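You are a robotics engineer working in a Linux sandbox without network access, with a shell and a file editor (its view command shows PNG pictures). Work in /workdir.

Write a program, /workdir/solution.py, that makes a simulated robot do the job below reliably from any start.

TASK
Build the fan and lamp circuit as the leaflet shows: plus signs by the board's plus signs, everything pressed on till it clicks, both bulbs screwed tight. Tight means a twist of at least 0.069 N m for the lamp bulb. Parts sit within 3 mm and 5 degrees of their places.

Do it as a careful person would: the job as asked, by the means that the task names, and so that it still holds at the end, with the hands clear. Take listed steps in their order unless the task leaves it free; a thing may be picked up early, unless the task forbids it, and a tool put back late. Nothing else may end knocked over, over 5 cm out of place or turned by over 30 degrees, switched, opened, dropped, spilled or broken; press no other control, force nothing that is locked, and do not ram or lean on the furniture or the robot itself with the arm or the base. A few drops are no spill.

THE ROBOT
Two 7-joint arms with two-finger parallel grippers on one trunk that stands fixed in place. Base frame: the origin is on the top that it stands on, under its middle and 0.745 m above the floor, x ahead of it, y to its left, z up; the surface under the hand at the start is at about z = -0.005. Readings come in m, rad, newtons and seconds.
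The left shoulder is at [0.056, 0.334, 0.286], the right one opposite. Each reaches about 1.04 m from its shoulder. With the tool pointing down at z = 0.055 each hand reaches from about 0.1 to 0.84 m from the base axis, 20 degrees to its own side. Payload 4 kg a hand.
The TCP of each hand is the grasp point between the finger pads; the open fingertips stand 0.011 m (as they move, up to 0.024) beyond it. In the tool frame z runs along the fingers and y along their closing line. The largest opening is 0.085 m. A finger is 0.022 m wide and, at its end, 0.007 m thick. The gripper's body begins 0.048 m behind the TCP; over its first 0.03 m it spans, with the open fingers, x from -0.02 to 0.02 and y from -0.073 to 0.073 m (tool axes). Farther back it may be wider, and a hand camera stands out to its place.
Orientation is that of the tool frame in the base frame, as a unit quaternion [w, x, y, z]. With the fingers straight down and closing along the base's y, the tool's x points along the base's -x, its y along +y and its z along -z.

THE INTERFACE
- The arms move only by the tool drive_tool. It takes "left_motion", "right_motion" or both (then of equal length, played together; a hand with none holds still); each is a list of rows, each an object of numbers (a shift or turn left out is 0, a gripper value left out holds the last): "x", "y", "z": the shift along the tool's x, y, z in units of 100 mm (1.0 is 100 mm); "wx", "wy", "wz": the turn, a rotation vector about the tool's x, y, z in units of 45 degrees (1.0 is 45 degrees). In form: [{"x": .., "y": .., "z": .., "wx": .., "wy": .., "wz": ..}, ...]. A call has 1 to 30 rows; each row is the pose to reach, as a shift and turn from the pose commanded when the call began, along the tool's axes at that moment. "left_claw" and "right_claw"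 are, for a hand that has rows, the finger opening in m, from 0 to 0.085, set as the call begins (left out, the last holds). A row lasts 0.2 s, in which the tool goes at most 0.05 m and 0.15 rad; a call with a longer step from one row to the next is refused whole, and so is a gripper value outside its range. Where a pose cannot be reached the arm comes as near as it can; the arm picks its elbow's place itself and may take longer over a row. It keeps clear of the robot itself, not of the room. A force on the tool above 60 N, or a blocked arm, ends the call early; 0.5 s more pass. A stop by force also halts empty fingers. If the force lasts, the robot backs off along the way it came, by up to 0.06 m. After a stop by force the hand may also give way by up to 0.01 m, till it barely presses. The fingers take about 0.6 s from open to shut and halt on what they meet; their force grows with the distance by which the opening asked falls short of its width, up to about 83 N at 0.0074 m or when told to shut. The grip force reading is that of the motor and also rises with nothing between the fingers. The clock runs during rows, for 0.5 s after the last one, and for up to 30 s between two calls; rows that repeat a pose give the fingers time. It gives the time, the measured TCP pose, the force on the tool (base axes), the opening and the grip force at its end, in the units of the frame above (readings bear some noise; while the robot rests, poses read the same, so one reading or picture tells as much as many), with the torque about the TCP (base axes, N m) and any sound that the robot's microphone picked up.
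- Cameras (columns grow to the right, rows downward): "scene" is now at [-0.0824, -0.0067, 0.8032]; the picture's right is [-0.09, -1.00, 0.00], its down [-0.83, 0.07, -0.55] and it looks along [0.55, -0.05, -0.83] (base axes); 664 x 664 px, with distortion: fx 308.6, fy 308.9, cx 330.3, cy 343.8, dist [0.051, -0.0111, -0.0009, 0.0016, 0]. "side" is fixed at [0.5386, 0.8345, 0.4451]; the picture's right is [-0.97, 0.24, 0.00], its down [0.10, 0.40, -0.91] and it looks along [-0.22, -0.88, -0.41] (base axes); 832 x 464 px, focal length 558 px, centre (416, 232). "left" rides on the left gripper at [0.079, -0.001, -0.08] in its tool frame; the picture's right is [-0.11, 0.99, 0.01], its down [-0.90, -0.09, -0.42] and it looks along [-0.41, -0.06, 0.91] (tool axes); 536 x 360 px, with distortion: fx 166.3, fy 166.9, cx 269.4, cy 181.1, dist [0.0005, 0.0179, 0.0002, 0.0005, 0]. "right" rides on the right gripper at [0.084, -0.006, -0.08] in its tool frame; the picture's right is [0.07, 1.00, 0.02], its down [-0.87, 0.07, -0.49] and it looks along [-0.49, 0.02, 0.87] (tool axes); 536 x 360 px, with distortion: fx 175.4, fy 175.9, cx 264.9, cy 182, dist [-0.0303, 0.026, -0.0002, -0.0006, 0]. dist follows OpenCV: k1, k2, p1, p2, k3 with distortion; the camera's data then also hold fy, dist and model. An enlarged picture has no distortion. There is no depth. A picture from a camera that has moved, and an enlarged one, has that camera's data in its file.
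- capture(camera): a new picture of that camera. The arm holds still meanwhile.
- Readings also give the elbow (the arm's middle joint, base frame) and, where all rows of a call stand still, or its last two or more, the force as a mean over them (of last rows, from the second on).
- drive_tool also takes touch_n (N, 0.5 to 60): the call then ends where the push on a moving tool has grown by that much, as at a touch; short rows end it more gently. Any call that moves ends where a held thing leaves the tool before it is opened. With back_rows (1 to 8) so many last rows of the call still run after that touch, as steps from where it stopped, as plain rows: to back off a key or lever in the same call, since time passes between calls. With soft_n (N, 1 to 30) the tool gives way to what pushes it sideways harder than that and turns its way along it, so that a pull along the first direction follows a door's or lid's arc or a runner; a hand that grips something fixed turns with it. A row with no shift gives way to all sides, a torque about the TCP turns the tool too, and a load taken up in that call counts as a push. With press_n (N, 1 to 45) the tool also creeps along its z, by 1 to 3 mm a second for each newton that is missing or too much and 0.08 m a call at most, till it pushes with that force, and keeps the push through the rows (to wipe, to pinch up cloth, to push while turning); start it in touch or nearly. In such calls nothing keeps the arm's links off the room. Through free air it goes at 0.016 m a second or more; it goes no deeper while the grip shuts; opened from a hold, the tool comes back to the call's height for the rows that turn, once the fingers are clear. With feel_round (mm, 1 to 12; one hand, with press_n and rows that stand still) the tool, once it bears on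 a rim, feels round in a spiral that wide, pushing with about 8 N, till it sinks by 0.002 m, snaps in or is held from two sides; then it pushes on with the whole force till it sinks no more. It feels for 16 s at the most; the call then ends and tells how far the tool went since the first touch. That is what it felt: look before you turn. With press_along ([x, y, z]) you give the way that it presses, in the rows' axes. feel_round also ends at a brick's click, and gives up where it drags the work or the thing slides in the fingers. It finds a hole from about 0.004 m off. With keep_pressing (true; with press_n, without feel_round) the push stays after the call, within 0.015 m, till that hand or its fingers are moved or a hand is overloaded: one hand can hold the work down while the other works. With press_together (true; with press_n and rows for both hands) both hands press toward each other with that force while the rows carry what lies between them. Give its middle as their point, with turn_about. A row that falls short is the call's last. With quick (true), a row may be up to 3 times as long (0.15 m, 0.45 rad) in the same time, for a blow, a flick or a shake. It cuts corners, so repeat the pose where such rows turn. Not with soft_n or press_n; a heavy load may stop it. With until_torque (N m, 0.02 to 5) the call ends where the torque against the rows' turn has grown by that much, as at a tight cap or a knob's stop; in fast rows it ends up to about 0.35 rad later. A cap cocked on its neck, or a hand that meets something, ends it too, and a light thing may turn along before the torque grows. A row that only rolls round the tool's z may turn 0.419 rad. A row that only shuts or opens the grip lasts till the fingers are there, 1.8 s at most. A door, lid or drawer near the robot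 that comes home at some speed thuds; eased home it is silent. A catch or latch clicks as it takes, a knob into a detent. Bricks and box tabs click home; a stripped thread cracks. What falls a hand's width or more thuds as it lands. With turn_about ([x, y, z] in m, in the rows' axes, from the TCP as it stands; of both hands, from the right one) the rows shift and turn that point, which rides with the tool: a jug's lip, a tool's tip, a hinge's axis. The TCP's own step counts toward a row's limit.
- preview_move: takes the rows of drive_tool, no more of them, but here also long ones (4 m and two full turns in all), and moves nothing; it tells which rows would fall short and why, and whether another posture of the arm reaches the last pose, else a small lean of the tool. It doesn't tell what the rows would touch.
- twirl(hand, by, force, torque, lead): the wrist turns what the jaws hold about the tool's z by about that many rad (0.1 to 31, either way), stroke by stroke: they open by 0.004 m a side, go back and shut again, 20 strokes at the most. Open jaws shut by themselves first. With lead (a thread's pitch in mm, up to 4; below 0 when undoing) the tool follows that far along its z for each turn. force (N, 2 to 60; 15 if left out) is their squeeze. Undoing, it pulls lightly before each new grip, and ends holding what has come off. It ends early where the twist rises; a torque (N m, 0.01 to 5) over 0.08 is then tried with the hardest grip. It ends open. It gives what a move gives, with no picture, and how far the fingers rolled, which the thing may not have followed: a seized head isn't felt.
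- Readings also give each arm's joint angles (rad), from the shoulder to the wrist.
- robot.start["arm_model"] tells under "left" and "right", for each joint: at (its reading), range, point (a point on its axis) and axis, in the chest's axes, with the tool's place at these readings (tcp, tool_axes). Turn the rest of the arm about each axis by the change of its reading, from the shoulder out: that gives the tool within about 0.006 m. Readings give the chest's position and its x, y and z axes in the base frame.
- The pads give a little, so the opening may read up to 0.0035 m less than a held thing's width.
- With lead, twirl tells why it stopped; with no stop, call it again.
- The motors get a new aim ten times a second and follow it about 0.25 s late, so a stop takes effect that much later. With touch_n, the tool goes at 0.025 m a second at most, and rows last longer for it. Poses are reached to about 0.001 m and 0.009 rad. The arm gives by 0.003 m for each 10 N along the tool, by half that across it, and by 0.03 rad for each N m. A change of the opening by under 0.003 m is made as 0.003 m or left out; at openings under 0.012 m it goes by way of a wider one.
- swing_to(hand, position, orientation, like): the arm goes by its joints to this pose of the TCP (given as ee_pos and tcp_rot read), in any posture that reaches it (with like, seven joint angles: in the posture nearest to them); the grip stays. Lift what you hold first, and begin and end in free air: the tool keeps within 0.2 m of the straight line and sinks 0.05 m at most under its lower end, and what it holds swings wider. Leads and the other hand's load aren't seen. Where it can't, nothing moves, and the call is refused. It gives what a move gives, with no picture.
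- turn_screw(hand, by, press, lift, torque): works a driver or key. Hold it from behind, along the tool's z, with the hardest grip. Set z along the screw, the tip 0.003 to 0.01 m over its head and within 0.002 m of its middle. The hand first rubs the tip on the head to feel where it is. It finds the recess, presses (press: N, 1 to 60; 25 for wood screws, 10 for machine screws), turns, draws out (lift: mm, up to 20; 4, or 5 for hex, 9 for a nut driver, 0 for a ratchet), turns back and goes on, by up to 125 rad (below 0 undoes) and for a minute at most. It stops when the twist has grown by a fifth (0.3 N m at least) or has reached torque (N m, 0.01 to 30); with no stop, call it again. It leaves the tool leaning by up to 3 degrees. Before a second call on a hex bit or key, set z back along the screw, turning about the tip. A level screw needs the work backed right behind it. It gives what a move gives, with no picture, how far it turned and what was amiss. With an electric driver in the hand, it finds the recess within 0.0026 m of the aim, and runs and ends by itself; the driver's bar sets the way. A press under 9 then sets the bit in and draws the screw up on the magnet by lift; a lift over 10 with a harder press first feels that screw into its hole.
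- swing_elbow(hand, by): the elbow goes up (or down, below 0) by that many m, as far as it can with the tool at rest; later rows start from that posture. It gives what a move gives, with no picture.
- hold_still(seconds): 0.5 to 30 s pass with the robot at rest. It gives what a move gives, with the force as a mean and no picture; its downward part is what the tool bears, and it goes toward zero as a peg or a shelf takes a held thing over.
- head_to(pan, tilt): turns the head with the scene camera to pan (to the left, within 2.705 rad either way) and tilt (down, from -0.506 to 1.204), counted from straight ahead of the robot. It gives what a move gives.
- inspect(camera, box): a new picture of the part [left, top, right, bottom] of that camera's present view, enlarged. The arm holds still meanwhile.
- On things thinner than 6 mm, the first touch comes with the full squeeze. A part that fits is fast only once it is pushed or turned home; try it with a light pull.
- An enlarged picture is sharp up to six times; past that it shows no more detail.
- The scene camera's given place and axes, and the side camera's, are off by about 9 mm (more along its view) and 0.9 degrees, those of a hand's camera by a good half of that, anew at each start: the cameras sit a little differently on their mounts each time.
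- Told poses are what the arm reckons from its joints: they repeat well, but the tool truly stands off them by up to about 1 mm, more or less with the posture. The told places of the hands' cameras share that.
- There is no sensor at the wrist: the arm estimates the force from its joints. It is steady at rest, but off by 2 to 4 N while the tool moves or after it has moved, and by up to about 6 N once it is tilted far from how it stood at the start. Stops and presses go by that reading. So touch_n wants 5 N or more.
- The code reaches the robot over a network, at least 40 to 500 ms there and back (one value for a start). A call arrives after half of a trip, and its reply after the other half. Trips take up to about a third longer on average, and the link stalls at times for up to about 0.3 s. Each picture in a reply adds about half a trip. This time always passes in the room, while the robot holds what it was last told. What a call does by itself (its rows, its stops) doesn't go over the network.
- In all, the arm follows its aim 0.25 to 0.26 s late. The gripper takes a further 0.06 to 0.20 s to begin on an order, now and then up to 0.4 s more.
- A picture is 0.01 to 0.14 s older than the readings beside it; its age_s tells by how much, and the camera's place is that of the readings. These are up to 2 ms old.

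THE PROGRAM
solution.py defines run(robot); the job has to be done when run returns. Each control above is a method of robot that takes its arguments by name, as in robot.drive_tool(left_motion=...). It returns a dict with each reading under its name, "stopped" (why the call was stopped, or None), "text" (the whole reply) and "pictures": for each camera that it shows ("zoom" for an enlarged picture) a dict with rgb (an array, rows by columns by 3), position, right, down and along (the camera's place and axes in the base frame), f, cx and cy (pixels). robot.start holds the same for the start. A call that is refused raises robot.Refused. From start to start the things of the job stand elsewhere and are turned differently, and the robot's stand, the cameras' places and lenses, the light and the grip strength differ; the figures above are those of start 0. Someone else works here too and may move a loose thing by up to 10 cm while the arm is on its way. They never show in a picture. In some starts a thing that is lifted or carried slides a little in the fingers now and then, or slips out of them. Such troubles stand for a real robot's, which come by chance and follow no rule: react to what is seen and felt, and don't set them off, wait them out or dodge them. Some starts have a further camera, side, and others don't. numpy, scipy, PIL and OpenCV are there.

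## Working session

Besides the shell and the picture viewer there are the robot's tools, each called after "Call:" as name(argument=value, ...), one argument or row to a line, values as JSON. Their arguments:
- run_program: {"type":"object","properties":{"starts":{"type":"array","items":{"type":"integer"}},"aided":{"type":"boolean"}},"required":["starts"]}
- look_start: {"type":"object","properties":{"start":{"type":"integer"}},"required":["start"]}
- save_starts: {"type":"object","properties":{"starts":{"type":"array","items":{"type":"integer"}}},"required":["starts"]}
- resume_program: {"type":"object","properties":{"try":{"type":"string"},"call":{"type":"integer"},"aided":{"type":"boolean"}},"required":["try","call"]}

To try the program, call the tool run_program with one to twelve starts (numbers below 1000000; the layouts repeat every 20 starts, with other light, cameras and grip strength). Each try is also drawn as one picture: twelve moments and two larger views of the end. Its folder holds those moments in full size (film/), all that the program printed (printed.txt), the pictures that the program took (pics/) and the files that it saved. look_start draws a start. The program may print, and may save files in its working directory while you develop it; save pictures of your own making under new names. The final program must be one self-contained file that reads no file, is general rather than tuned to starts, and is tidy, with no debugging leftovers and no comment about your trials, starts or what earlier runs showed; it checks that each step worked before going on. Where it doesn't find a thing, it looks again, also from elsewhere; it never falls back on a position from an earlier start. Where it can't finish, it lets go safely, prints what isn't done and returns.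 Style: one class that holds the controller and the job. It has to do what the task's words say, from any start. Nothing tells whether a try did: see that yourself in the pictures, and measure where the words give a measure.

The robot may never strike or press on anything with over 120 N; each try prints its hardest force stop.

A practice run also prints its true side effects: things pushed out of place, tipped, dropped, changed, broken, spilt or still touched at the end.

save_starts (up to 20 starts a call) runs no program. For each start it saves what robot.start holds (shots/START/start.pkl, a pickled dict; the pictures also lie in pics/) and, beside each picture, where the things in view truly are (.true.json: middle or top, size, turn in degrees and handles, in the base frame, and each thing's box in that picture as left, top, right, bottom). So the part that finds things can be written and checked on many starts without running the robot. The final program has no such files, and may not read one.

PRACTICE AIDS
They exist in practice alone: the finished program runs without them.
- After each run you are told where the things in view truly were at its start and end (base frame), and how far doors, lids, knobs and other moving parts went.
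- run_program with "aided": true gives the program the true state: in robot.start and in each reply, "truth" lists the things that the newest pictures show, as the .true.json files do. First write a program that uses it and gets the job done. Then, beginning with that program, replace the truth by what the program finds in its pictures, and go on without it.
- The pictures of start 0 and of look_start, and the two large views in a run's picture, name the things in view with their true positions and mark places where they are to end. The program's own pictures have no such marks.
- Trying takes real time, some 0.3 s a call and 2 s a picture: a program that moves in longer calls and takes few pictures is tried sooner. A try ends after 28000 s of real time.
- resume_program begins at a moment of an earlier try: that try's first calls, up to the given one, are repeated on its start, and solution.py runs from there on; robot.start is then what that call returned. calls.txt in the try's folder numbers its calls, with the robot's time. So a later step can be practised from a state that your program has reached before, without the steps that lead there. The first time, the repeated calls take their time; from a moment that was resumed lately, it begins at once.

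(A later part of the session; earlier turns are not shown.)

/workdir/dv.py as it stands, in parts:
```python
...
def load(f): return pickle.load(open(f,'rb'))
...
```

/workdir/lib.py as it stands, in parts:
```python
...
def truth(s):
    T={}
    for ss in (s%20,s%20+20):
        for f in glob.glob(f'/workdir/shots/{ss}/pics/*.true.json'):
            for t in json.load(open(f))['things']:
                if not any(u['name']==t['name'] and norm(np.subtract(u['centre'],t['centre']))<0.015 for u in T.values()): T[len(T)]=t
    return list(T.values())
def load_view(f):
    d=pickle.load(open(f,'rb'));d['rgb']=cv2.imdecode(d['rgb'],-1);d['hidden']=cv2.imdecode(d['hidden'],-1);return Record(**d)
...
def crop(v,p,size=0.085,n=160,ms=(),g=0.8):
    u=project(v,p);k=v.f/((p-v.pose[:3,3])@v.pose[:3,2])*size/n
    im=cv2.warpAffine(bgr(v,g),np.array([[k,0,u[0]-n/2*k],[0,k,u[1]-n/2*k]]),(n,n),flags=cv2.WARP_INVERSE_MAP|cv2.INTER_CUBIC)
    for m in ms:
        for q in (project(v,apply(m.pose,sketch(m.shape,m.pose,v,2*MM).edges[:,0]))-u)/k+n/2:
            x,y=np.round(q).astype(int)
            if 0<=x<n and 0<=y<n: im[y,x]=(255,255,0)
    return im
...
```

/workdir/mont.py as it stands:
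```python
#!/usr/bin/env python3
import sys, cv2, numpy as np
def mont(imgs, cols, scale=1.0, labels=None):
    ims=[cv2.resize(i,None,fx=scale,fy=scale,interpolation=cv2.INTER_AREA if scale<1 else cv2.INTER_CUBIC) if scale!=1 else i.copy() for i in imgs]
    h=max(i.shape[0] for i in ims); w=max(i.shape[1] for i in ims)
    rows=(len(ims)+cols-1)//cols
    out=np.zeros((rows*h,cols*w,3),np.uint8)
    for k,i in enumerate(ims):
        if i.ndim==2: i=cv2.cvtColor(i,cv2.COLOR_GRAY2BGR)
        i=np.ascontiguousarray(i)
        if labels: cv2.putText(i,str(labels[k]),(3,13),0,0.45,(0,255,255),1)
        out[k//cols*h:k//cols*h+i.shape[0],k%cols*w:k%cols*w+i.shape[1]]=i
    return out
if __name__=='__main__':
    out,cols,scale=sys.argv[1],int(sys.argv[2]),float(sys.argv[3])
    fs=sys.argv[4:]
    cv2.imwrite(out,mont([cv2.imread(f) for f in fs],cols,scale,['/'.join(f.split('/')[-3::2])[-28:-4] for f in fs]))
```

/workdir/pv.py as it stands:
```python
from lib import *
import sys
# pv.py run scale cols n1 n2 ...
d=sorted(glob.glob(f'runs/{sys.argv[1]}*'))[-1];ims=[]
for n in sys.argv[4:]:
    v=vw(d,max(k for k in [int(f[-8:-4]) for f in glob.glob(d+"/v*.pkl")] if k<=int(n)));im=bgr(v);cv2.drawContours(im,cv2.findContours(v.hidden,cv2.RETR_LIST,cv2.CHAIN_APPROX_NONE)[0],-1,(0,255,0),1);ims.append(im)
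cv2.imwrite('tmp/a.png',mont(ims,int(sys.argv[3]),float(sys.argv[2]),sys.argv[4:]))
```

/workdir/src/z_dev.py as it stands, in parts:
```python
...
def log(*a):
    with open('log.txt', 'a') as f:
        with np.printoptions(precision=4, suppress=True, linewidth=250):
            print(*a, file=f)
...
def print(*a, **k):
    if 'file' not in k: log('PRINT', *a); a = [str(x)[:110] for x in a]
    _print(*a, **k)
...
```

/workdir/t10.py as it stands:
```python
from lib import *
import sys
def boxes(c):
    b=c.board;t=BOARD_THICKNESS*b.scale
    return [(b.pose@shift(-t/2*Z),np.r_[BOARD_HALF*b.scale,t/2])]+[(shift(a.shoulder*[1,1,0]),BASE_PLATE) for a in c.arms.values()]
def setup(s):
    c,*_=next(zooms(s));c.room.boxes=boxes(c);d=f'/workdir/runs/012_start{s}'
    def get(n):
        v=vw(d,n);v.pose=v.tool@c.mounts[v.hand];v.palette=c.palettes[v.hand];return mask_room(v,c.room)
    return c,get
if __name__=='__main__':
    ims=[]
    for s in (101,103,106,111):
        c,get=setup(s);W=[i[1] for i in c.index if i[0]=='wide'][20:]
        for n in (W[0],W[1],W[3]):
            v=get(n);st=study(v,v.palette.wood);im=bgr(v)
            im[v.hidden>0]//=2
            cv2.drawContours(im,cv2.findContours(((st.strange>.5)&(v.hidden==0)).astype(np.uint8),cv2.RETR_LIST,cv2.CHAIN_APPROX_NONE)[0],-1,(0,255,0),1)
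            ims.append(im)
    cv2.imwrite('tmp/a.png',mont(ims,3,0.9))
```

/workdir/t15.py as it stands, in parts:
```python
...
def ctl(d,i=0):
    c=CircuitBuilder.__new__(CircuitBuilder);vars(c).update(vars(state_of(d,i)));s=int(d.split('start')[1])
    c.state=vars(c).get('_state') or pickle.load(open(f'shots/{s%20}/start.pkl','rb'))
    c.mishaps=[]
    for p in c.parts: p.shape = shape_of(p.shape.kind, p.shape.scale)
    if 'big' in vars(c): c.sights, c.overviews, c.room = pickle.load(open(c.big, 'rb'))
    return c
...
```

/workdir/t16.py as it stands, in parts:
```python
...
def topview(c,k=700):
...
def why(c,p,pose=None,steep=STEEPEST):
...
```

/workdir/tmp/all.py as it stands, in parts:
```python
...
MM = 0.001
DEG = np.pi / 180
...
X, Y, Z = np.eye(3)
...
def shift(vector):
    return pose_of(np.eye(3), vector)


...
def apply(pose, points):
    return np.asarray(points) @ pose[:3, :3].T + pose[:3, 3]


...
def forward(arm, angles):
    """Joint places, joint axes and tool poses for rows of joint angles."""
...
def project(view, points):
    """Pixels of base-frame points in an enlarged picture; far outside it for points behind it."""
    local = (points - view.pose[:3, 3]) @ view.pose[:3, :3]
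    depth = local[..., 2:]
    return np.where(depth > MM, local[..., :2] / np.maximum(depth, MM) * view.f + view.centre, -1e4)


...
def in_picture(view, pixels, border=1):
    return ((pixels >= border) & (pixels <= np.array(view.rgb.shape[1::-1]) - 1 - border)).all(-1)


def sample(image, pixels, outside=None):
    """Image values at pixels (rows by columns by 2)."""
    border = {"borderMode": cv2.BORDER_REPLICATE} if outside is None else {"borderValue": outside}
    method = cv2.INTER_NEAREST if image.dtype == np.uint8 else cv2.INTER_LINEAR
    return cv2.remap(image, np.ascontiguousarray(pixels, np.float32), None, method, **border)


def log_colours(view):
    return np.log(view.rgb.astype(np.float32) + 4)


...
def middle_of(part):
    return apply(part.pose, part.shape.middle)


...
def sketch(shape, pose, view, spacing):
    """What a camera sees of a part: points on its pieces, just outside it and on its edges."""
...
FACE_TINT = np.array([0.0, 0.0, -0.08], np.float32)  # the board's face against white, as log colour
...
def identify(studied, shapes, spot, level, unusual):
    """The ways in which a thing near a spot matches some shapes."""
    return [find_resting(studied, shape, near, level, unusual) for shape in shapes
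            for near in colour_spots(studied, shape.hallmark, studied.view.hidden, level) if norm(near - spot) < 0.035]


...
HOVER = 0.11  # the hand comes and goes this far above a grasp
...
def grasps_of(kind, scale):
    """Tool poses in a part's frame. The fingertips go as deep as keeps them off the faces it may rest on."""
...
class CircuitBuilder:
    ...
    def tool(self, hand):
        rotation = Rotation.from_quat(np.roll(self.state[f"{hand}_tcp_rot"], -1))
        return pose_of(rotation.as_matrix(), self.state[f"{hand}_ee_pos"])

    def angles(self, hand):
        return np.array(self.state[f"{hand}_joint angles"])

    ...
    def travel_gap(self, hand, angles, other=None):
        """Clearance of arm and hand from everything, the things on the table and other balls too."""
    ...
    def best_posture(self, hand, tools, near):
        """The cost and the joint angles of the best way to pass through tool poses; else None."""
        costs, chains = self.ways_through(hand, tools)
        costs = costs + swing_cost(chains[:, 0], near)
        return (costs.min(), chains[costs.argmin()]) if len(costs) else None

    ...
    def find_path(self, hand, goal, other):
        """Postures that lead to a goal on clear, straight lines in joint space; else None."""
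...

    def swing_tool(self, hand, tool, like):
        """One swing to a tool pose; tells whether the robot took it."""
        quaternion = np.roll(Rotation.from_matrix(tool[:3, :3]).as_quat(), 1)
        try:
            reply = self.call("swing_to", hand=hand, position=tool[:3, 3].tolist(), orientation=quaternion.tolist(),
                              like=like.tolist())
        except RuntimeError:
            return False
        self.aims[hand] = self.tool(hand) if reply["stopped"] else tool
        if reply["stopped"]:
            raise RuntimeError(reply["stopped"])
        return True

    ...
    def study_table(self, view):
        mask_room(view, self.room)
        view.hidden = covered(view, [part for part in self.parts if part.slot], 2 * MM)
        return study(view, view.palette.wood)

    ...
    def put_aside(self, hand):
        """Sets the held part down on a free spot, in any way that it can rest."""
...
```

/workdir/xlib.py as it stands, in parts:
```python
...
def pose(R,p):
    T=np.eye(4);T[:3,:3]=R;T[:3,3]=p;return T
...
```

```bash
cd /workdir && ./lg 020_start130 170 | grep -vE "^ (held|slid|review False)" | grep -A22 -m1 "PLAN capac" | sed 's/ play 16//g; s/ shown 1.00//'; grep -c REFUSED runs/020*/log.txt | tr '\n' ' '
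```

```text
PLAN capacitor right lean -35 at [ 0.288 -0.261] -> right lean 55 at [ 0.38 -0.42] w 48.9 False
 measure off 0.4 col 0.32 out 0.51 shown 0.96
 measure off inf col 0.01 out 0.46 shown 0.78
PLAN capacitor right lean -40 at [ 0.288 -0.261] -> right lean 50 at [ 0.38 -0.42] w 48.9 False
 measure off 0.2 col 0.27 out 0.53 shown 0.94
 measure off inf col -0.06 out 0.43 shown 0.73
PLAN capacitor right lean -40 at [ 0.288 -0.262] -> right lean 50 at [ 0.38 -0.42] w 48.9 False
 measure off 0.3 col 0.29 out 0.52 shown 0.94
 measure off inf col -0.08 out 0.46 shown 0.74
PLAN capacitor right lean -40 at [ 0.288 -0.262] -> right lean 50 at [ 0.38 -0.42] w 48.9 False
 measure off 0.2 col 0.28 out 0.51 shown 0.94
 measure off inf col -0.08 out 0.45 shown 0.74
PLAN capacitor right lean -40 at [ 0.288 -0.262] -> right lean 50 at [ 0.38 -0.42] w 48.9 False
 measure off 0.5 col 0.29 out 0.52 shown 0.94
 measure off inf col -0.08 out 0.46 shown 0.74
PLAN capacitor right lean -40 at [ 0.288 -0.262] -> right lean 50 at [ 0.38 -0.42] w 48.9 False
 measure off 0.5 col 0.29 out 0.51 shown 0.94
 measure off inf col -0.04 out 0.44 shown 0.74
PLAN capacitor right lean -40 at [ 0.288 -0.262] -> right lean 50 at [ 0.38 -0.42] w 48.9 False
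 measure off 0.4 col 0.29 out 0.52 shown 0.95
 measure off inf col -0.06 out 0.44 shown 0.74
PLAN capacitor right lean -40 at [ 0.288 -0.262] -> right lean 50 at [ 0.38 -0.42] w 48.9 False
 measure off 0.5 col 0.29 out 0.51 shown 0.95
runs/020_start121/log.txt:10 runs/020_start122/log.txt:2 runs/020_start123/log.txt:1 runs/020_start124/log.txt:0 runs/020_start125/log.txt:0 runs/020_start126/log.txt:0 runs/020_start127/log.txt:2 runs/020_start128/log.txt:2 runs/020_start129/log.txt:1 runs/020_start130/log.txt:0 
```

```bash
cd /workdir && grep -B1 -E "measure off|review" runs/020_start130/log.txt | grep -A6 -B7 -m1 "off inf" | grep picture;  grep -E "picture" runs/020_start126/log.txt | awk '{print $1}' | tr -d '#' | awk '$1>183 && $1<216' | tr '\n' ' '; ./lg 020_start125 170 | grep -vE "^ (held|slid|review False)" | grep -A14 -m1 "PLAN capac" | sed 's/ play 16//g; s/ shown 1.00//'
```

```text
  #175 picture left f=455.7
  #176 picture left f=979.3
  #178 picture left f=708.8
  #182 picture left f=981.2
  #185 picture right f=340.3
185 186 187 188 189 190 194 195 196 198 201 206 214 215 PLAN capacitor left lean 0 at [ 0.231 -0.217] -> left lean 0 at [ 0.116 -0.167] w 47.9 False
 measure off 0.0 col 0.60 out 0.71
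 measure off 0.5 col 0.55 out 0.58
  #327 t=529.0 drive L d=[0.0,-0.0,94.7] n=4 p=[0.1221,-0.1577,0.0427] F=[-0.3,-0.5,5.1] w=0.0 g=42.5 STOP the held thing left the tool
PRINT capacitor: the held thing left the tool; the commanded pose is now the measured one; trying again
 review True ('capacitor', array([ 0.137, -0.174,  0.008]))
PLAN capacitor left lean -35 at [ 0.133 -0.181] -> left lean 55 at [ 0.12 -0.16] w 47.9 False
 measure off 0.5 col 0.55 out 0.56
 measure off 0.5 col 0.22 out 0.52 shown 0.92
PLAN capacitor left lean 0 at [ 0.12 -0.16] -> left lean 0 at [ 0.338 -0.284] w 21.8 True
 measure off 0.6 col 0.64 out 0.70
 measure off 0.5 col 0.74 out 0.67
  #368 t=588.8 drive L press_n=38 feel_round=4 n=5 p=[0.3367,-0.2848,0.0388] F=[-0.1,-1.1,1.4] w=0.0221 g=53.0 STOP sank | went since the first touch: [-0.0002, -0.0006, 
 SEAT [-1.  -1.1 -0.1] {'heard', 'snap'}
 SITS col 0.58 out 0.68 [-0.6 -1.2  0. ] 1.5
```

```bash
cd /workdir && N=$(grep -A14 -m1 "PLAN capac" runs/020_start130/log.txt | grep picture | awk '{print $1}' | tr -d '#' | tail -2); echo $N; python pv.py 020_start130 0.7 3 $N; cp tmp/a.png tmp/b.png; python pv.py 020_start126 0.7 3 190 196 198 215; python -c "
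import cv2,numpy as np
a=cv2.imread('tmp/a.png');b=cv2.imread('tmp/b.png');h=a.shape[0]//2;w=a.shape[1]//3
a[h:h+b.shape[0],w:3*w]=b[:,:2*w];cv2.imwrite('tmp/a.png',a)"
```

```text
348 349
```

View /workdir/tmp/a.png

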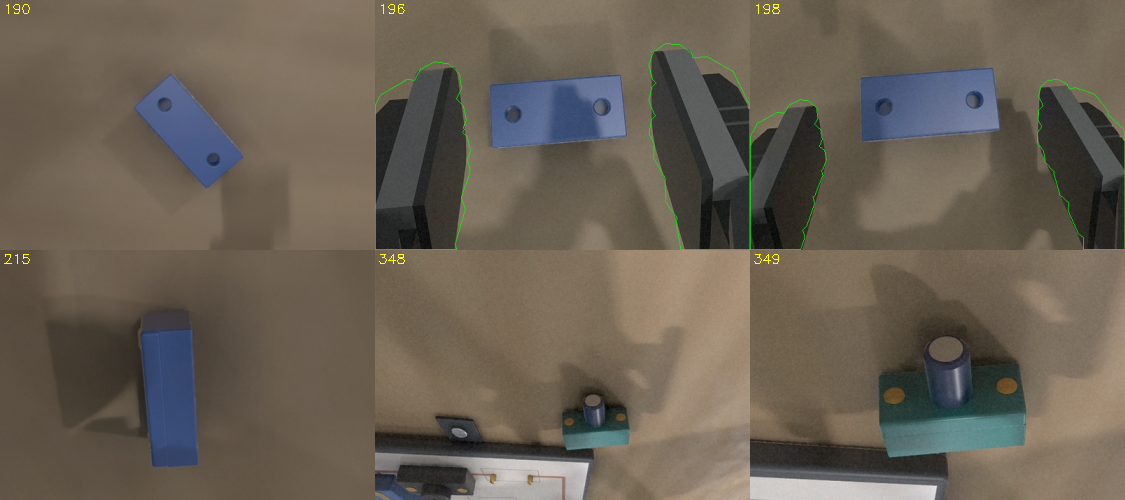

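```bash
cd /workdir && cat t15.py t16.py; grep -c "review True" runs/020*/log.txt | tr '\n' ' '; ls runs/020_start124/s0* runs/020_start125/s0* | tr '\n' ' '
```

```text
from t10 import *
def ctl(d,i=0):
    c=CircuitBuilder.__new__(CircuitBuilder);vars(c).update(vars(state_of(d,i)));s=int(d.split('start')[1])
    c.state=vars(c).get('_state') or pickle.load(open(f'shots/{s%20}/start.pkl','rb'))
    c.mishaps=[]
    for p in c.parts: p.shape = shape_of(p.shape.kind, p.shape.scale)
    if 'big' in vars(c): c.sights, c.overviews, c.room = pickle.load(open(c.big, 'rb'))
    return c
def goal(c,k,n): return c.board.pose@slot_frame(n,c.board.scale)@shift(HEIGHTS.get(k,BLOCK_HEIGHTS)[1]*c.board.scale*Z)
def sim(d):
    c=ctl(d);out=[];T0=time.time()
    for k,n in STEPS:
        G=goal(c,k,n);p=min([p for p in c.loose_parts() if p.shape.kind==k],key=lambda p:norm(p.pose[:3,3]-G[:3,3]));t=''
        for _ in range(4):
            try:a,b,fin=c.plan(p,G)
            except RuntimeError as e: a=None;t+='UNREACH'
            if not a: t+='FAIL';break
            t+='%s%d/%d%s%s'%(a.hand[0].upper(),round(lean_of(a.tool)/DEG),round(lean_of(b.tool)/DEG),'e'*bool(a.grasp.cost),'*'*int(min(a.opening,b.opening)-a.grasp.width<0.01));p.pose=b.pose
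            if fin:break
            t+='>'
        p.pose=G;p.slot=n
        if t[1:]!='0/0':out.append(k[:7]+':'+t)
    print(d[-3:],'%.0fs'%(time.time()-T0),' '.join(out),flush=True)
if __name__=='__main__':
    for d in sys.argv[1:]: sim(d)
from t15 import *
def topview(c,k=700):
    H=(c.room.clutter<0).sum(2);im0=cv2.applyColorMap((H*6).astype(np.uint8),cv2.COLORMAP_JET);im0[H==0]=0;im0[c.room.bare]=90
    f=lambda P:np.round(np.stack([(0.65-P[...,1])*k,(0.75-P[...,0])*k],-1)).astype(np.int32)
    u,v=np.meshgrid(np.arange(int(1.6*k)),np.arange(int(.85*k)));im=cv2.remap(im0,((0.65-u/k-MAP_LOW[1])/MAP_CELL).astype('f'),((0.75-v/k-MAP_LOW[0])/MAP_CELL).astype('f'),0)
    for b in c.room.boxes: cv2.polylines(im,[cv2.convexHull(f(box_corners(*b)))],True,(255,255,255))
    cv2.polylines(im,[cv2.convexHull(f(leaflet_corners(c.room.leaflet)))],True,(255,255,255))
    for a in c.arms.values(): cv2.circle(im,f(a.shoulder),int(.24*k),(0,160,0))
    for p in c.parts:
        for q in p.shape.pieces: cv2.fillConvexPoly(im,cv2.convexHull(f(apply(p.pose,q))),(0,200,255))
        cv2.putText(im,p.shape.kind.replace('red ','r').replace('green ','g')[:4],f(middle_of(p))+[8,0],0,.4,(255,255,255))
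    return im
def why(c,p,pose=None,steep=STEEPEST):
    pose=p.pose if pose is None else pose
    for h in HANDS:
        o=[]
        for g in grasps_of(p.shape.kind,p.shape.scale):
            T=pose@g.pose
            if lean_of(T)>steep+DEG or abs(T[2,1])>.3 or not in_reach(c.arms[h],T):continue
            b=c.hand_balls(h,g.width+7*MM);P=carried(T[None],b)
            r=['t'*int((P[...,2]-b[:,3]-np.where(b[:,3]<8*MM,1.2*MM,5*MM)).min()<c.room.table),'p'*int((c.things_gap(P,p)-b[:,3]-np.where(b[:,3]<8*MM,1.2*MM,5*MM)).min()<0),'c'*int((room_gap(c.room,P)-b[:,3]).min()<5*MM),'m'*int((ball_gap(P,c.trunk_balls())-b[:,3]).min()<5*MM),'h'*int(not in_reach(c.arms[h],shift(HOVER*Z)@T)),'j'*(len(c.ways_through(h,[shift(HOVER*Z)@T,T])[0])==0)]
            o.append('%d(%+d)%s'%(round(g.lean/DEG),round(np.arcsin(T[2,0])/DEG),''.join(r) or 'OK'))
        print(p.shape.kind,h,' '.join(o))
if __name__=='__main__':
    C=[ctl(d) for d in sorted(glob.glob('runs/013_*'))]
    cv2.imwrite('tmp/a.png',mont([topview(c,450) for c in C],2))
    for c in C:
        for p in c.parts:
            if p.shape.kind=='motor' or (c is C[0] and p.shape.kind=='green bulb'):why(c,p)
runs/020_start121/log.txt:0 runs/020_start122/log.txt:1 runs/020_start123/log.txt:0 runs/020_start124/log.txt:0 runs/020_start125/log.txt:1 runs/020_start126/log.txt:1 runs/020_start127/log.txt:0 runs/020_start128/log.txt:1 runs/020_start129/log.txt:0 runs/020_start130/log.txt:1 runs/020_start124/s0146.pkl runs/020_start124/s0164.pkl runs/020_start124/s0182.pkl runs/020_start124/s0201.pkl runs/020_start124/s0220.pkl runs/020_start125/s0153.pkl runs/020_start125/s0171.pkl runs/020_start125/s0191.pkl runs/020_start125/s0214.pkl runs/020_start125/s0235.pkl runs/020_start125/s0253.pkl runs/020_start125/s0272.pkl runs/020_start125/s0292.pkl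 runs/020_start125/s0313.pkl runs/020_start125/s0372.pkl runs/020_start125/s0392.pkl runs/020_start125/s0411.pkl 
```

```bash
cd /workdir && export OMP_NUM_THREADS=1; cat > t17.py <<'E'
from t16 import *
C=[ctl('runs/020_start124',-1),ctl('runs/020_start125',-1)];ims=[]
for c,k in zip(C,('fuse','motor')):
    p=[p for p in c.parts if p.shape.kind==k][0];why(c,p);ims.append(topview(c,400))
    S=sorted([s for s in c.sights if in_picture(s.view,project(s.view,middle_of(p)))],key=lambda s:-s.view.f)[:4]
    ims.append(np.hstack([crop(s.view,middle_of(p),0.3,160) for s in (S*4)[:4]]))
cv2.imwrite('tmp/a.png',np.hstack([np.vstack(ims[:2]),np.vstack(ims[2:])]))
E
python t17.py; cat src/c_room.py | sed -n '1,20p;75,119p'
```

```text
fuse left -40(-40)m -30(-30)m -20(-20)mj -10(-10)mj 0(+0)mj 10(+10)mj 20(+20)m -60(-60)tmj -55(-55)tmj -50(-50)tmj -45(-45)mj -30(-30)mj -15(-15)mj 0(+0)mj 15(+15)m 30(+30)m 45(+45)OK 50(+50)OK 55(+55)OK 60(+60)OK -20(-20)m -10(-10)mj 0(+0)mj 10(+10)mj 20(+20)mj 30(+30)m 40(+40)m -60(-60)t -55(-55)t -50(-50)t -45(-45)OK -30(-30)m -15(-15)m 0(+0)mj 15(+15)mj 30(+30)mj 45(+45)mj 50(+50)mj 55(+55)mj 60(+60)mj
fuse right -20(-20)mj -10(-10)mj 0(+0)mj 10(+10)mj 20(+20)m 30(+30)m 40(+40)m -60(-60)tmj -55(-55)tmj -50(-50)tmj -45(-45)mj -30(-30)mj -15(-15)mj 0(+0)mj 15(+15)m 30(+30)m 45(+45)OK 50(+50)OK 55(+55)OK 60(+60)OK -40(-40)OK -30(-30)m -20(-20)m -10(-10)mj 0(+0)mj 10(+10)mj 20(+20)mj -60(-60)t -55(-55)t -50(-50)t -45(-45)OK -30(-30)m -15(-15)m 0(+0)mj 15(+15)mj 30(+30)mj 45(+45)mj 50(+50)mj 55(+55)mj 60(+60)mj
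motor left 30(-60)tp 45(-45)p 50(-40)p 55(-35)p 60(-30)p 75(-15)p 90(+0)phj -90(+0)phj -75(+15)p -60(+30)p -55(+35)p -50(+40)p -45(+45)p -30(+60)p
motor right 30(-60)tp 45(-45)p 50(-40)p 55(-35)p 60(-30)p 75(-15)p 90(+0)p 105(+15)p 120(+30)pc 130(+40)c 145(+55)pc -145(-55)tpc -130(-40)c -120(-30)pc -105(-15)p -90(+0)p -75(+15)p -60(+30)p -55(+35)p -50(+40)p -45(+45)p -30(+60)p


# ---------------------------------------------------------------- the room

CHROMA = np.array([[0.707, -0.707, 0.0], [0.408, 0.408, -0.816]], np.float32).T  # reddish, yellowish
LEAFLET_HEIGHT, LEAFLET_DEPTH, LEAFLET_SLOPE = 0.635, 0.46, 60 * DEG  # lengths in its widths
TALL_THINGS, FAR_SIDE = 0.3, 0.45  # till the room is known, things this high may stand from this x on
BASE_PLATE = np.array([0.058, 0.058, 0.006])  # half sizes of the plate under each arm
NEAR_EDGE = -0.13  # no part lies behind this x
MAP_LOW, MAP_HIGH, MAP_CELL = np.array([0.08, -1.0]), np.array([0.85, 0.9]), 5 * MM
MAP_LEVELS = 40


def seen_colours(view, points):
    pixels = project(view, points)[None]
    return sample(log_colours(view), pixels)[sample(view.hidden, pixels, 1) == 0]


def read_palette(views, board):
    """The log colours of the board's face and of the wooden top, as one camera shows them."""
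        widths = width + 2 * steps[np.abs(steps) < 0.026]
        score = np.array([sum(
            side * sample(image, project(view, carried(poses, points * width + side * band * outward)), 0).sum(1)
            for view, image in zip(views, images) for side in (-1, 1)) for width in widths])
        pose, width = poses[score.max(0).argmax()], widths[score.max(1).argmax()]
    return Record(pose=pose, width=width)


def leaflet_gap(leaflet, points):
    local = (points - leaflet.pose[:3, 3]) @ leaflet.pose[:3, :3] / leaflet.width
    section = np.max([local[..., 2] * np.cos(LEAFLET_SLOPE) - local[..., 1] * np.sin(LEAFLET_SLOPE),
                      local[..., 1] - LEAFLET_DEPTH, local[..., 2] - LEAFLET_HEIGHT], 0)
    aside = np.abs(local[..., 0]) - 0.5
    return leaflet.width * np.where((section > 0) & (aside > 0), np.hypot(section, aside), np.maximum(section, aside))


def room_gap(room, points):
    """Distance from the walls, the leaflet and the things that don't belong to the kit."""
    if room.leaflet is None:
        return np.maximum(points[..., 2] - room.table - TALL_THINGS, FAR_SIDE - points[..., 0])
    gap = leaflet_gap(room.leaflet, points)
    for normal, offset in room.walls:
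        gap = np.minimum(gap, offset - points @ normal)
    if room.clutter is None:
        return np.minimum(gap, points[..., 2] - room.table - TALL_THINGS / 2)
    cells = np.round((points - np.r_[MAP_LOW, room.table]) / MAP_CELL).astype(int)
    inside = np.clip(cells, 0, np.array(room.clutter.shape) - 1)
    above = np.maximum(cells - inside, 0)[..., 2] * MAP_CELL
    return np.minimum(gap, np.hypot(room.clutter[inside[..., 0], inside[..., 1], inside[..., 2]], above))


def box_corners(pose, half):
    return apply(pose, np.array(list(product((-1, 1), repeat=3))) * half)


def mask_room(view, room):
    """Hides all in a picture but the wooden top and the loose things on it."""
    paint_hull(view.hidden, view, (leaflet_corners(room.leaflet)[:, None] + box_corners(np.eye(4), 4 * MM)).reshape(-1, 3))
    for pose, half in room.boxes:
        paint_hull(view.hidden, view, box_corners(pose, half + 2 * MM))
    height, width = view.hidden.shape
    points = on_level(view, np.dstack(np.meshgrid(np.arange(0, width, 4), np.arange(0, height, 4))), room.table)
    beyond = np.max([points @ normal - offset for normal, offset in [(-X, -NEAR_EDGE), *room.walls]], 0) > -0.01
    view.hidden |= cv2.resize(beyond.astype(np.uint8), (width, height), interpolation=cv2.INTER_NEAREST)
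    return view
```

View /workdir/tmp/a.png

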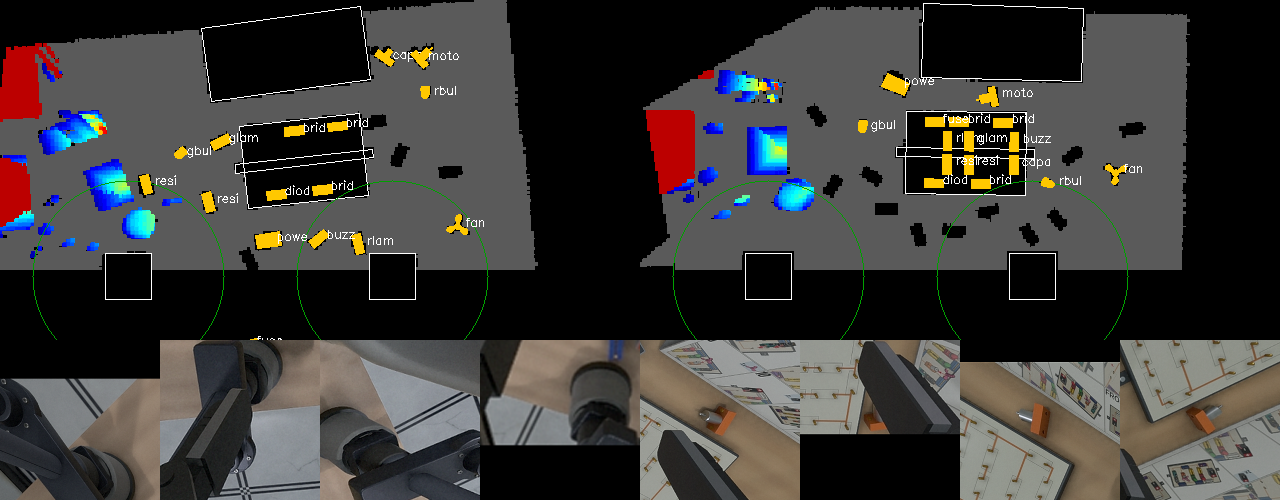

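```bash
cd /workdir && grep -H REFUSED runs/020*/log.txt | sed -E 's/runs.020_start//; s/.log.txt//; s/swing_to//; s/REFUSED it found no way there; nothing moved//; s/,//g; s/([0-9]\.[0-9]{2})[0-9]/\1/g' | cut -c1-200; grep -E -m8 "PLAN|PRINT" runs/020_start121/log.txt | cut -c1-150; python -c "
import pickle
s=pickle.load(open('shots/0/start.pkl','rb'));print(s['arm_model']['left']['range'],s['arm_model']['right']['range'])"; grep -B3 -A3 "other arm" runs/020_start123/log.txt | cut -c1-170
```

```text
121:#175  left  [0.86 0.79 -0.06 1.23 0.04 1.12 2.24] [ 1.03  0.78 -0.36  1.46 -0.34  0.87 -1.49]
121:#176  left  [0.95 0.79 -0.22 1.34 -0.15 1.0 0.33] [ 1.03  0.78 -0.36  1.46 -0.34  0.87 -1.49]
121:#177  left  [0.99 0.78 -0.29 1.41 -0.24 0.93 -0.57] [ 1.03  0.78 -0.36  1.46 -0.34  0.87 -1.49]
121:#178  left  [1.03 0.78 -0.31 1.43 -0.31 0.90 -1.06] [ 1.03  0.78 -0.36  1.46 -0.34  0.87 -1.49]
121:#179  left  [1.03 0.78 -0.34 1.45 -0.32 0.88 -1.28] [ 1.03  0.78 -0.36  1.46 -0.34  0.87 -1.49]
121:#180  left  [1.04 0.78 -0.35 1.46 -0.35 0.87 -1.41] [ 1.03  0.78 -0.36  1.46 -0.34  0.87 -1.49]
121:#180  left  [1.04 0.78 -0.35 1.46 -0.35 0.87 -1.41] [ 1.03  0.78 -0.36  1.46 -0.34  0.87 -1.49]
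121:#180  left  [1.04 0.78 -0.35 1.46 -0.35 0.87 -1.41] [ 1.03  0.78 -0.35  1.46 -0.34  0.87 -1.45]
121:#445  right  [0.56 0.55 0.52 2.30 0.0 1.08 -2.76] [0.65 0.59 0.46 2.22 0.79 0.74 0.65 ]
121:#497  right  [0.17 0.59 0.0 2.03 0.94 0.96 0.63] [ 0.57  0.75  0.38  2.03  0.88  0.91 -2.56]
122:#512  right  [0.41 0.72 0.0 1.81 0.83 1.17 0.60] [ 0.44  0.76   0.00  1.78  0.82  1.21 -2.57 ]
122:#566  right  [1.00 0.87 -0.34 1.52 1.60 0.71 -1.94] [ 0.99  0.95 -0.32  1.37  1.61  0.67  1.27 ]
123:#492  left  [1.96 -1.42 1.52 1.76 0.67 1.53 -1.63] [ 1.24  0.71  1.27  1.83  0.01  0.96 -1.62]
127:#155  right  [-1.44 -0.70 -0.79 1.49 0.45 1.44 -2.55] [-2.60 -1.24  0.26  1.63  0.06  1.43 -1.29]
127:#156  right  [-1.52 -0.80 -0.53 1.55 0.70 1.70 -2.42] [-2.60 -1.24  0.26  1.63  0.06  1.43 -1.29]
128:#440  right  [0.25 0.20 -0.41 2.32 -1.80 -1.00 0.01] [ 0.29  0.27 -0.31  2.15 -0.35  0.41  0.06]
128:#463  right  [-0.02 0.42 0.55 2.40 -1.64 0.76 -0.64] [ 0.16  0.37  0.36  2.09 -1.62  0.00  0.04]
129:#481  right  [0.33 0.59 -0.01 2.04 0.85 1.02 0.55] [ 0.73   0.76  0.38   2.02  0.74  0.98 -2.57]
PLAN bridge left lean 0 play 16 at [0.451 0.038] -> left lean 0 play 16 at [ 0.418 -0.124] w 49.5 True
PLAN bridge left lean -30 play 11 at [ 0.081 -0.245] -> left lean -30 play 16 at [ 0.415 -0.237] w 22.6 True
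PRINT bridge: the arm can't swing that way; trying again
PLAN bridge left lean -30 play 11 at [ 0.081 -0.245] -> left lean -30 play 16 at [ 0.415 -0.237] w 22.6 True
PRINT bridge: the arm can't swing that way; trying again
PLAN bridge left lean -30 play 16 at [ 0.081 -0.245] -> left lean -30 play 16 at [ 0.415 -0.237] w 49.5 True
PLAN bridge right lean 10 play 16 at [0.244 0.165] -> right lean 10 play 16 at [ 0.259 -0.176] w 22.6 True
PLAN diode right lean 0 play 16 at [0.363 0.076] -> right lean 0 play 16 at [ 0.262 -0.056] w 22.6 True
[[-3.05433, 3.05433], [-2.19911, 2.19911], [-3.05433, 3.05433], [0.03491, 2.53073], [-3.05433, 3.05433], [-2.04204, 2.04204], [-3.05433, 3.05433]] [[-3.05433, 3.05433], [-2.19911, 2.19911], [-3.05433, 3.05433], [0.03491, 2.53073], [-3.05433, 3.05433], [-2.04204, 2.04204], [-3.05433, 3.05433]]
SAVED 421 cpu 51
PLAN red bulb left lean 53 play 16 at [ 0.595 -0.316] -> left lean -45 play 16 at [ 0.54 -0.34] w 20.7 False
  #422 t=717.5 swing R dq=0.005 p=[0.2596,-0.3294,0.4197] F=[-0.4,-0.8,0.2] w=0.0364 g=0.1
PRINT red bulb: the other arm is in the way; trying again
PLAN red bulb right lean -43 play 16 at [ 0.595 -0.316] -> right lean 55 play 16 at [ 0.54 -0.34] w 20.7 False
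  #423 t=726.5 swing L dq=0.012 p=[0.2603,0.33,0.4196] F=[-2.0,-1.7,-0.7] w=0.0364 g=0.1
  #424 t=729.4 swing R dq=0.025 p=[0.3896,-0.2567,0.3843] F=[-1.1,-1.2,0.1] w=0.0364 g=0.1
```

```bash
cd /workdir && export OMP_NUM_THREADS=1; cat >> t15.py <<'E'
def at_call(c,d,n):
    from numpy import array
    for l in open(d+'/joints.txt'):
        j=eval(l)
        if j[0]<=n:
            h=j[2];T=forward(c.arms[h],j[5])[2][0];c.state[h+'_joint angles']=j[5];c.state[h+'_ee_pos']=T[:3,3];c.state[h+'_tcp_rot']=np.roll(Rotation.from_matrix(T[:3,:3]).as_quat(),1)
E
cat > t18.py <<'E'
from t16 import *
np.set_printoptions(precision=2,suppress=True,linewidth=200)
d='runs/020_start127';c=ctl(d,-1)
for l in open(d+'/joints.txt'):
    j=eval(l)
    if j[1]=='swing_to' and j[2]=='right' and j[0]>60:print(j[0],np.array(j[5]))
at_call(c,d,183);print(c.room.walls,c.tool('left')[:3,3],c.angles('left'))
p=[p for p in c.parts if norm(p.pose[:2,3]-[.251,.125])<.01][0];why(c,p)
g=[g for g in grasps_of('bridge',c.board.scale) if g.cost and abs(g.lean-30*DEG)<.01][0]
c.held['right']=Record(part=p,hold=Record(grasp=g),pose=inv(g.pose));c.state['right_grip_width']=.0459
def sd(h):
    f=c.best_posture(h.hand,[shift(HOVER*Z)@h.tool,h.tool],c.angles(h.hand));print(h.tool[:3,3],f[1][0],c.travel_gap('right',[c.angles('right'),f[1][0]])*1000,c.find_path('right',f[1][0],None))
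c.set_down=sd;c.put_aside('right')
E
python t18.py
```

```text
61 [-1.77 -0.32 -1.31  1.66 -0.31  1.57 -2.67]
105 [-1.42 -0.48 -2.46  1.44 -0.25  1.48 -2.59]
114 [-1.42 -0.35 -1.38  1.97 -0.29  1.4  -2.46]
128 [-2.03 -0.64 -1.72  1.59 -0.52  1.37 -0.7 ]
135 [-1.98 -1.16 -2.22  0.63 -0.82  1.56 -1.93]
144 [-1.87 -0.9  -2.06  1.4  -0.8   1.32 -1.68]
153 [-1.88 -1.13 -1.09  1.55 -0.29  1.28 -1.61]
154 [-1.45 -0.71 -0.8   1.49  0.46  1.44 -2.56]
155 [-1.53 -0.8  -0.53  1.55  0.7   1.71 -2.43]
156 [-1.77 -1.   -0.39  1.58  0.66  1.71 -2.21]
157 [-1.86 -1.17 -0.43  1.61  0.74  1.82 -2.16]
158 [-2.57 -1.16  1.1   1.11  0.77  1.95 -1.26]
159 [-2.73 -1.16  1.45  1.    0.78  1.98 -1.05]
160 [-2.11 -0.8   2.42  1.64  1.04  1.32 -2.43]
170 [-2.77 -0.45  2.57  2.15  1.31  0.64 -1.93]
176 [-2.78 -0.46  2.55  2.15  1.3   0.65 -1.92]
185 [-2.42 -0.53  2.46  2.2   1.49  0.88 -2.33]
186 [-2.35 -0.53  2.22  2.05  1.18  1.32 -2.16]
187 [-2.46 -0.99  1.81  2.1   0.89  1.71 -2.41]
188 [-2.85 -0.85  0.86  2.43  0.77  1.3  -2.37]
189 [-2.1  -0.88  0.3   1.97  0.36  1.5  -2.33]
190 [-1.63 -0.46 -0.69  1.7  -0.29  1.8  -2.48]
[(array([ 0.03, -1.  ,  0.  ]), np.float64(0.5438158850424513)), (array([1.  , 0.03, 0.  ]), np.float64(0.7362727759819522))] [0.06 0.63 0.37] [ 0.32 -0.62  1.11  1.72  0.55  1.71 -2.35]
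bridge left -40(-40)p -30(-30)p -20(-20)p -10(-10)p 0(+0)p 10(+10)p -60(-60)tp -55(-55)tp -50(-50)tp -45(-45)p -30(-30)p -15(-15)p 0(+0)p -10(-10)p 0(+0)p 10(+10)p 20(+20)p 30(+30)p 40(+40)p 0(+0)p 15(+15)p 30(+30)p 45(+45)p 50(+50)p 55(+55)p 60(+60)p
bridge right -40(-40)p -30(-30)p -20(-20)p -10(-10)p 0(+0)p 10(+10)p 20(+20)p 30(+30)p 40(+40)pj -60(-60)tp -55(-55)tp -50(-50)p -45(-45)p -30(-30)p -15(-15)p 0(+0)p 15(+15)p 30(+30)OK 45(+45)OK 50(+50)OK 55(+55)OK 60(+60)OK -40(-40)pj -30(-30)p -20(-20)p -10(-10)p 0(+0)p 10(+10)p 20(+20)p 30(+30)p 40(+40)p -60(-60)t -55(-55)t -50(-50)OK -45(-45)OK -30(-30)OK -15(-15)p 0(+0)p 15(+15)p 30(+30)p 45(+45)p 50(+50)p 55(+55)p 60(+60)p
[ 0.57 -0.32  0.02] [-2.3  -0.96 -1.68  2.09  1.53 -1.02 -1.78] [25.14 21.47] None
```

```bash
cd /workdir && export OMP_NUM_THREADS=1; cat > t19.py <<'E'
from t16 import *
np.set_printoptions(precision=2,suppress=True,linewidth=200)
d='runs/020_start124';c=ctl(d,0);p=[p for p in c.parts if p.shape.kind=='fuse'][0];print(p.quality,middle_of(p));ims=[]
for f in sorted(glob.glob(d+'/v0*.pkl')):
    if not 55<int(f[-8:-4])<146: continue
    v=load_view(f)
    for P in (middle_of(p),np.array([.25,.217,0])):
        if v.f>600 and norm(project(v,P)-np.array(v.rgb.shape[1::-1])/2)<120:
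            st=c.study_table(v);M=identify(st,[p.shape],P,c.room.table,False);print(v.n,[(round(m.colour,2),round(m.outline,2),round(m.shown,2)) for m in M])
            ims+=[crop(v,P,0.12,200,M)];v.rgb=np.dstack([(st.strange*255).astype('u1')]*3)*(v.hidden==0)[...,None].astype('u1');ims+=[crop(v,P,0.12,200)]
d='runs/020_start130';c=ctl(d,-1);p=[p for p in c.parts if p.shape.kind=='capacitor'][0]
for n in (349,351):
    v=vw(d,n);P=middle_of(p);ims+=[crop(v,P,0.12,200)]
    col=cv2.GaussianBlur(log_colours(v),(0,0),1.3);hsv=cv2.cvtColor(np.exp(col-v.palette.face+FACE_TINT),cv2.COLOR_RGB2HSV)
    dr=sketch(p.shape,p.pose,v,2*MM);print(np.percentile(sample(hsv,project(v,apply(p.pose,dr.surface[dr.pieces==0]))[None])[0],[15,50,85],axis=0).T.ravel())
cv2.imwrite('tmp/a.png',mont(ims,6))
E
python t19.py
```

```text
0.6247935135430077 [-0.11  0.03 -0.  ]
82 [(np.float64(0.64), np.float64(0.56), np.float64(1.0))]
93 [(np.float64(0.93), np.float64(0.32), np.float64(0.61))]
[144.18 169.62 173.15   0.31   0.4    0.46   0.18   0.39   0.7 ]
[137.62 162.29 171.9    0.24   0.33   0.42   0.17   0.22   0.58]
```

View /workdir/tmp/a.png

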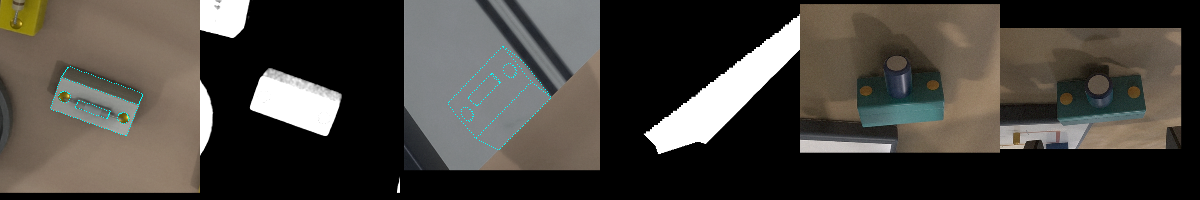

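```bash
cd /workdir && cat > st.py <<'E'
import re,glob,sys,numpy as np,collections
M=collections.defaultdict(list);S=collections.defaultdict(list);Z=collections.defaultdict(list);E=collections.defaultdict(list)
for d in sorted(glob.glob(f'runs/{sys.argv[1]}_*')):
    for l in open(d+'/log.txt'):
        n=lambda:list(map(float,re.findall(r'-?\d+\.\d*|inf',l)))
        if l.startswith('PLAN'):k=re.split(' left| right| None',l[5:])[0]
        if l.startswith(' measure') and 'inf' not in l:M[k].append(n())
        if l.startswith(' SITS'):S[k].append(n())
        if l.startswith(' SEAT'):Z[k].append(n()+['snap' in l])
for k in M:
    m,s,z=map(np.array,(M[k],S[k] or [[0]*7],Z[k] or [[0]*4]))
    print('%-11s'%k,'off %.1f'%m[:,0].max(),'min',m[:,1:].min(0),'| sits',s[:,:3].min(0),s[:,-1].max(),'| seat xy %.1f'%np.hypot(z[:,0],z[:,1]).max(),'z',z[:,2].min(),z[:,2].max(),'snap %d/%d'%(z[:,3].sum(),len(z)))
E
python st.py 020; grep -h ^END runs/020*/log.txt | awk '{print}' | python -c "
import sys,re,numpy as np
for l in sys.stdin:
    n=np.array(re.findall(r'-?\d+\.?\d*',l),float)
    if (np.abs(n[:3]).max()>1.6 or n[4]>1) and 'fan' not in l or 'fan' in l:print(l.strip()[:40],n[4])"; grep -h twirl runs/020_start12[13]/log.txt | sed -E 's/p=\[[^,]*,[^,]*,/z=/; s/F=.*w=/w=/' | cut -c1-190 | head -12; python -c "
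from lib import *
print(sorted((round(t['centre'][0],3),round(t['centre'][1],2),s) for s in range(20) for t in truth(s))[:6])"
```

```text
bridge      off 2.0 min [0.76 0.42 0.61] | sits [0.84 0.64 1.  ] 2.0 | seat xy 2.4 z -1.2 6.6 snap 27/29
diode       off 1.8 min [0.49 0.52 0.91] | sits [0.39 0.61 1.  ] 2.1 | seat xy 3.6 z -0.4 1.1 snap 6/8
fuse        off 1.3 min [0.82 0.51 1.  ] | sits [-0.8   0.46  1.  ] 1.9 | seat xy 1.2 z -0.2 2.5 snap 6/7
resistor    off 2.6 min [0.25 0.37 0.97] | sits [0.87 0.53 1.  ] 1.2 | seat xy 1.5 z -0.3 1.4 snap 9/14
buzzer      off 1.6 min [0.3  0.44 1.  ] | sits [-0.34  0.55  1.  ] 1.1 | seat xy 1.6 z -0.4 1.0 snap 6/7
capacitor   off 1.9 min [0.22 0.51 0.52] | sits [0.36 0.6  1.  ] 1.5 | seat xy 1.5 z -0.5 0.1 snap 6/6
red lamp    off 2.0 min [0.86 0.6  0.6 ] | sits [0.84 0.61 1.  ] 0.9 | seat xy 1.2 z -0.5 2.9 snap 4/6
green lamp  off 1.8 min [0.66 0.65 1.  ] | sits [0.81 0.63 1.  ] 1.1 | seat xy 1.0 z -0.7 3.4 snap 5/6
motor       off 2.2 min [0.23 0.48 0.99] | sits [0.15 0.44 0.91] 1.5 | seat xy 0.9 z -0.4 3.9 snap 4/5
red bulb    off 1.9 min [0.24 0.34 1.  ] | sits [0.36 0.34 1.  ] 1.2 | seat xy 2.2 z 2.7 6.0 snap 5/5
green bulb  off 3.2 min [0.32 0.38 1.  ] | sits [0.34 0.34 1.  ] 2.1 | seat xy 1.4 z 4.5 5.7 snap 5/5
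fan         off 2.0 min [0.75 0.58 0.92] | sits [0.93 0.46 0.99] 1.3 | seat xy 1.3 z -1.2 -0.7 snap 5/5
power pack  off 1.8 min [0.63 0.61 0.99] | sits [0.4 0.6 1. ] 1.4 | seat xy 0.6 z -0.4 0.4 snap 5/5
END fan [-9.7 -0.  -0.6] -29.4 0 0.0
END fan [-0.5 -0.  -1.8] 0.2999999999999 0.0
END fan [ 0.3 -1.1 -0.9] -0.200000000000 1.0
END bridge [ 1.2 -0.2  1.9] -0.399999999 0.0
END bridge [-0.  -1.1  1.9] -0.399999999 0.0
END bridge [0.9 0.1 1.9] -0.399999999999 0.0
END diode [ 1.1 -1.5  2.1] -0.3999999999 0.0
END fan [-9.4 -4.5 -1.3] -30.0 0 0.0
END fan [-7.9 -4.7 -0.4] 30.799999999999 0.0
  #519 t=925.3 twirl R by=18 lead=1.5 torque=0.15 z=0.0577] w=0.034 g=0.0 | fingers rolled: 16.232 / strokes: 6
  #520 t=963.0 twirl R by=6 lead=0.7 torque=0.15 z=0.0562] w=0.0332 g=0.0 STOP the twist at the wrist rose to the torque asked for | fingers rolled: 5.376 / strokes: 4
  #521 t=974.0 twirl R by=6 lead=0.7 torque=0.15 z=0.0562] w=0.0332 g=0.0 STOP the twist at the wrist rose to the torque asked for | fingers rolled: 0.035 / strokes: 2
  #573 t=1124.0 twirl L by=18 lead=1.5 torque=0.15 z=0.0557] w=0.034 g=0.1 | fingers rolled: 16.93 / strokes: 6
  #574 t=1161.3 twirl L by=6 lead=0.7 torque=0.15 z=0.0547] w=0.0332 g=0.0 STOP the twist at the wrist rose to the torque asked for | fingers rolled: 4.974 / strokes: 4
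  #575 t=1171.9 twirl L by=6 lead=0.7 torque=0.15 z=0.0547] w=0.0336 g=0.1 STOP the twist at the wrist rose to the torque asked for | fingers rolled: 0.017 / strokes: 2
  #457 t=842.3 twirl R by=18 lead=1.5 torque=0.15 z=0.0568] w=0.031 g=0.0 | fingers rolled: 15.01 / strokes: 6
  #458 t=873.1 twirl R by=6 lead=0.7 torque=0.15 z=0.0556] w=0.0295 g=0.0 | fingers rolled: 6.004 / strokes: 3
  #459 t=895.4 twirl R by=6 lead=0.7 torque=0.15 z=0.0557] w=0.0295 g=0.0 STOP the twist at the wrist rose to the torque asked for | fingers rolled: 0.733 / strokes: 2
  #460 t=906.5 twirl R by=6 lead=0.7 torque=0.15 z=0.0558] w=0.0299 g=0.1 STOP the twist at the wrist rose to the torque asked for | fingers rolled: 0.035 / strokes: 2
  #514 t=1067.8 twirl L by=18 lead=1.5 torque=0.15 z=0.0566] w=0.031 g=0.1 | fingers rolled: 17.279 / strokes: 6
  #515 t=1104.9 twirl L by=6 lead=0.7 torque=0.15 z=0.0556] w=0.0299 g=0.1 STOP the twist at the wrist rose to the torque asked for | fingers rolled: 4.555 / strokes: 4
[(-0.051, -0.23, 6), (-0.011, 0.23, 6), (0.004, 0.22, 2), (0.027, -0.64, 17), (0.029, -0.43, 11), (0.05, -0.19, 11)]
```

```bash
cd /workdir && grep -l "END bridge \[ 1.2 -0.2" runs/020*/log.txt; grep -E "SEAT|SITS" runs/020_start124/log.txt | cut -c1-80; grep -h "heard" runs/020*/log.txt | grep -v SEAT | sed 's/.*heard/heard/' | sort | uniq -c; for f in runs/020*/log.txt; do grep -A22 "PLAN diode" $f | grep -E "SEAT|TRUE" | sed 's/.*TRUE//' | tr '\n' ' '; echo; done
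```

```text
runs/020_start124/log.txt
 SEAT [ 0.6 -2.  -0.4] {'snap', 'heard'}
 SITS col 0.92 out 0.72 shown 1.00 [ 0.4 -1.   0. ] 1.1
 SEAT [ 0.6 -1.2 -0.6] {'snap', 'heard'}
 SITS col 0.92 out 0.74 shown 1.00 [ 0.6 -0.6  0. ] 0.9
 SEAT [ 1.5 -1.2 -1.2] {'snap', 'heard'}
 SITS col 0.94 out 0.78 shown 1.00 [ 1.2 -1.2  0. ] 2.0
 SEAT [ 1.9 -3.  -0.4] {'snap', 'heard'}
 SITS col 0.82 out 0.61 shown 1.00 [ 1.2 -1.6  0. ] 2.1
     96 heard: snap
      1 heard: thud
 [-0.4  0.4  0.1] tilt 0/0  [ 0.2 -0.1 -0.1] tilt 0/0  SEAT [ 0.5 -0.1 -0.1] {'heard', 'snap'} 
 [ 0.   0.2 -0.3] tilt 0/0  [ 0.4 -0.7 -0.3] tilt 0/0  SEAT [-0.  -0.4  1.1] set() 
 [ 0.2 -0.2 -0.7] tilt 0/0  [ 0.1  0.2 -0.3] tilt 0/0  SEAT [-0.2  0.  -0.1] {'snap', 'heard'} 
 [ 1.8  0.1 -2.5] tilt 0/0  [ 1.6  0.5 -2. ] tilt 0/0  SEAT [ 1.9 -3.  -0.4] {'snap', 'heard'} 
 [-1.8 -0.3  0.6] tilt 0/0  [0.2 0.1 0.6] tilt 0/0 


 [ 0.4  0.5 -0.4] tilt 0/0  [-0.9 -0.9  0.7] tilt 0/0  SEAT [0.2 0.4 1.1] set() 
 [-0.   0.2 -0.5] tilt 0/0  [ 0.7 -0.3 -0.3] tilt 0/0  SEAT [ 0.   0.5 -0.2] {'heard', 'snap'} 
 [ 0.  -0.5 -0.4] tilt 0/0  [-0.3  0.2  0.3] tilt 0/0 
```

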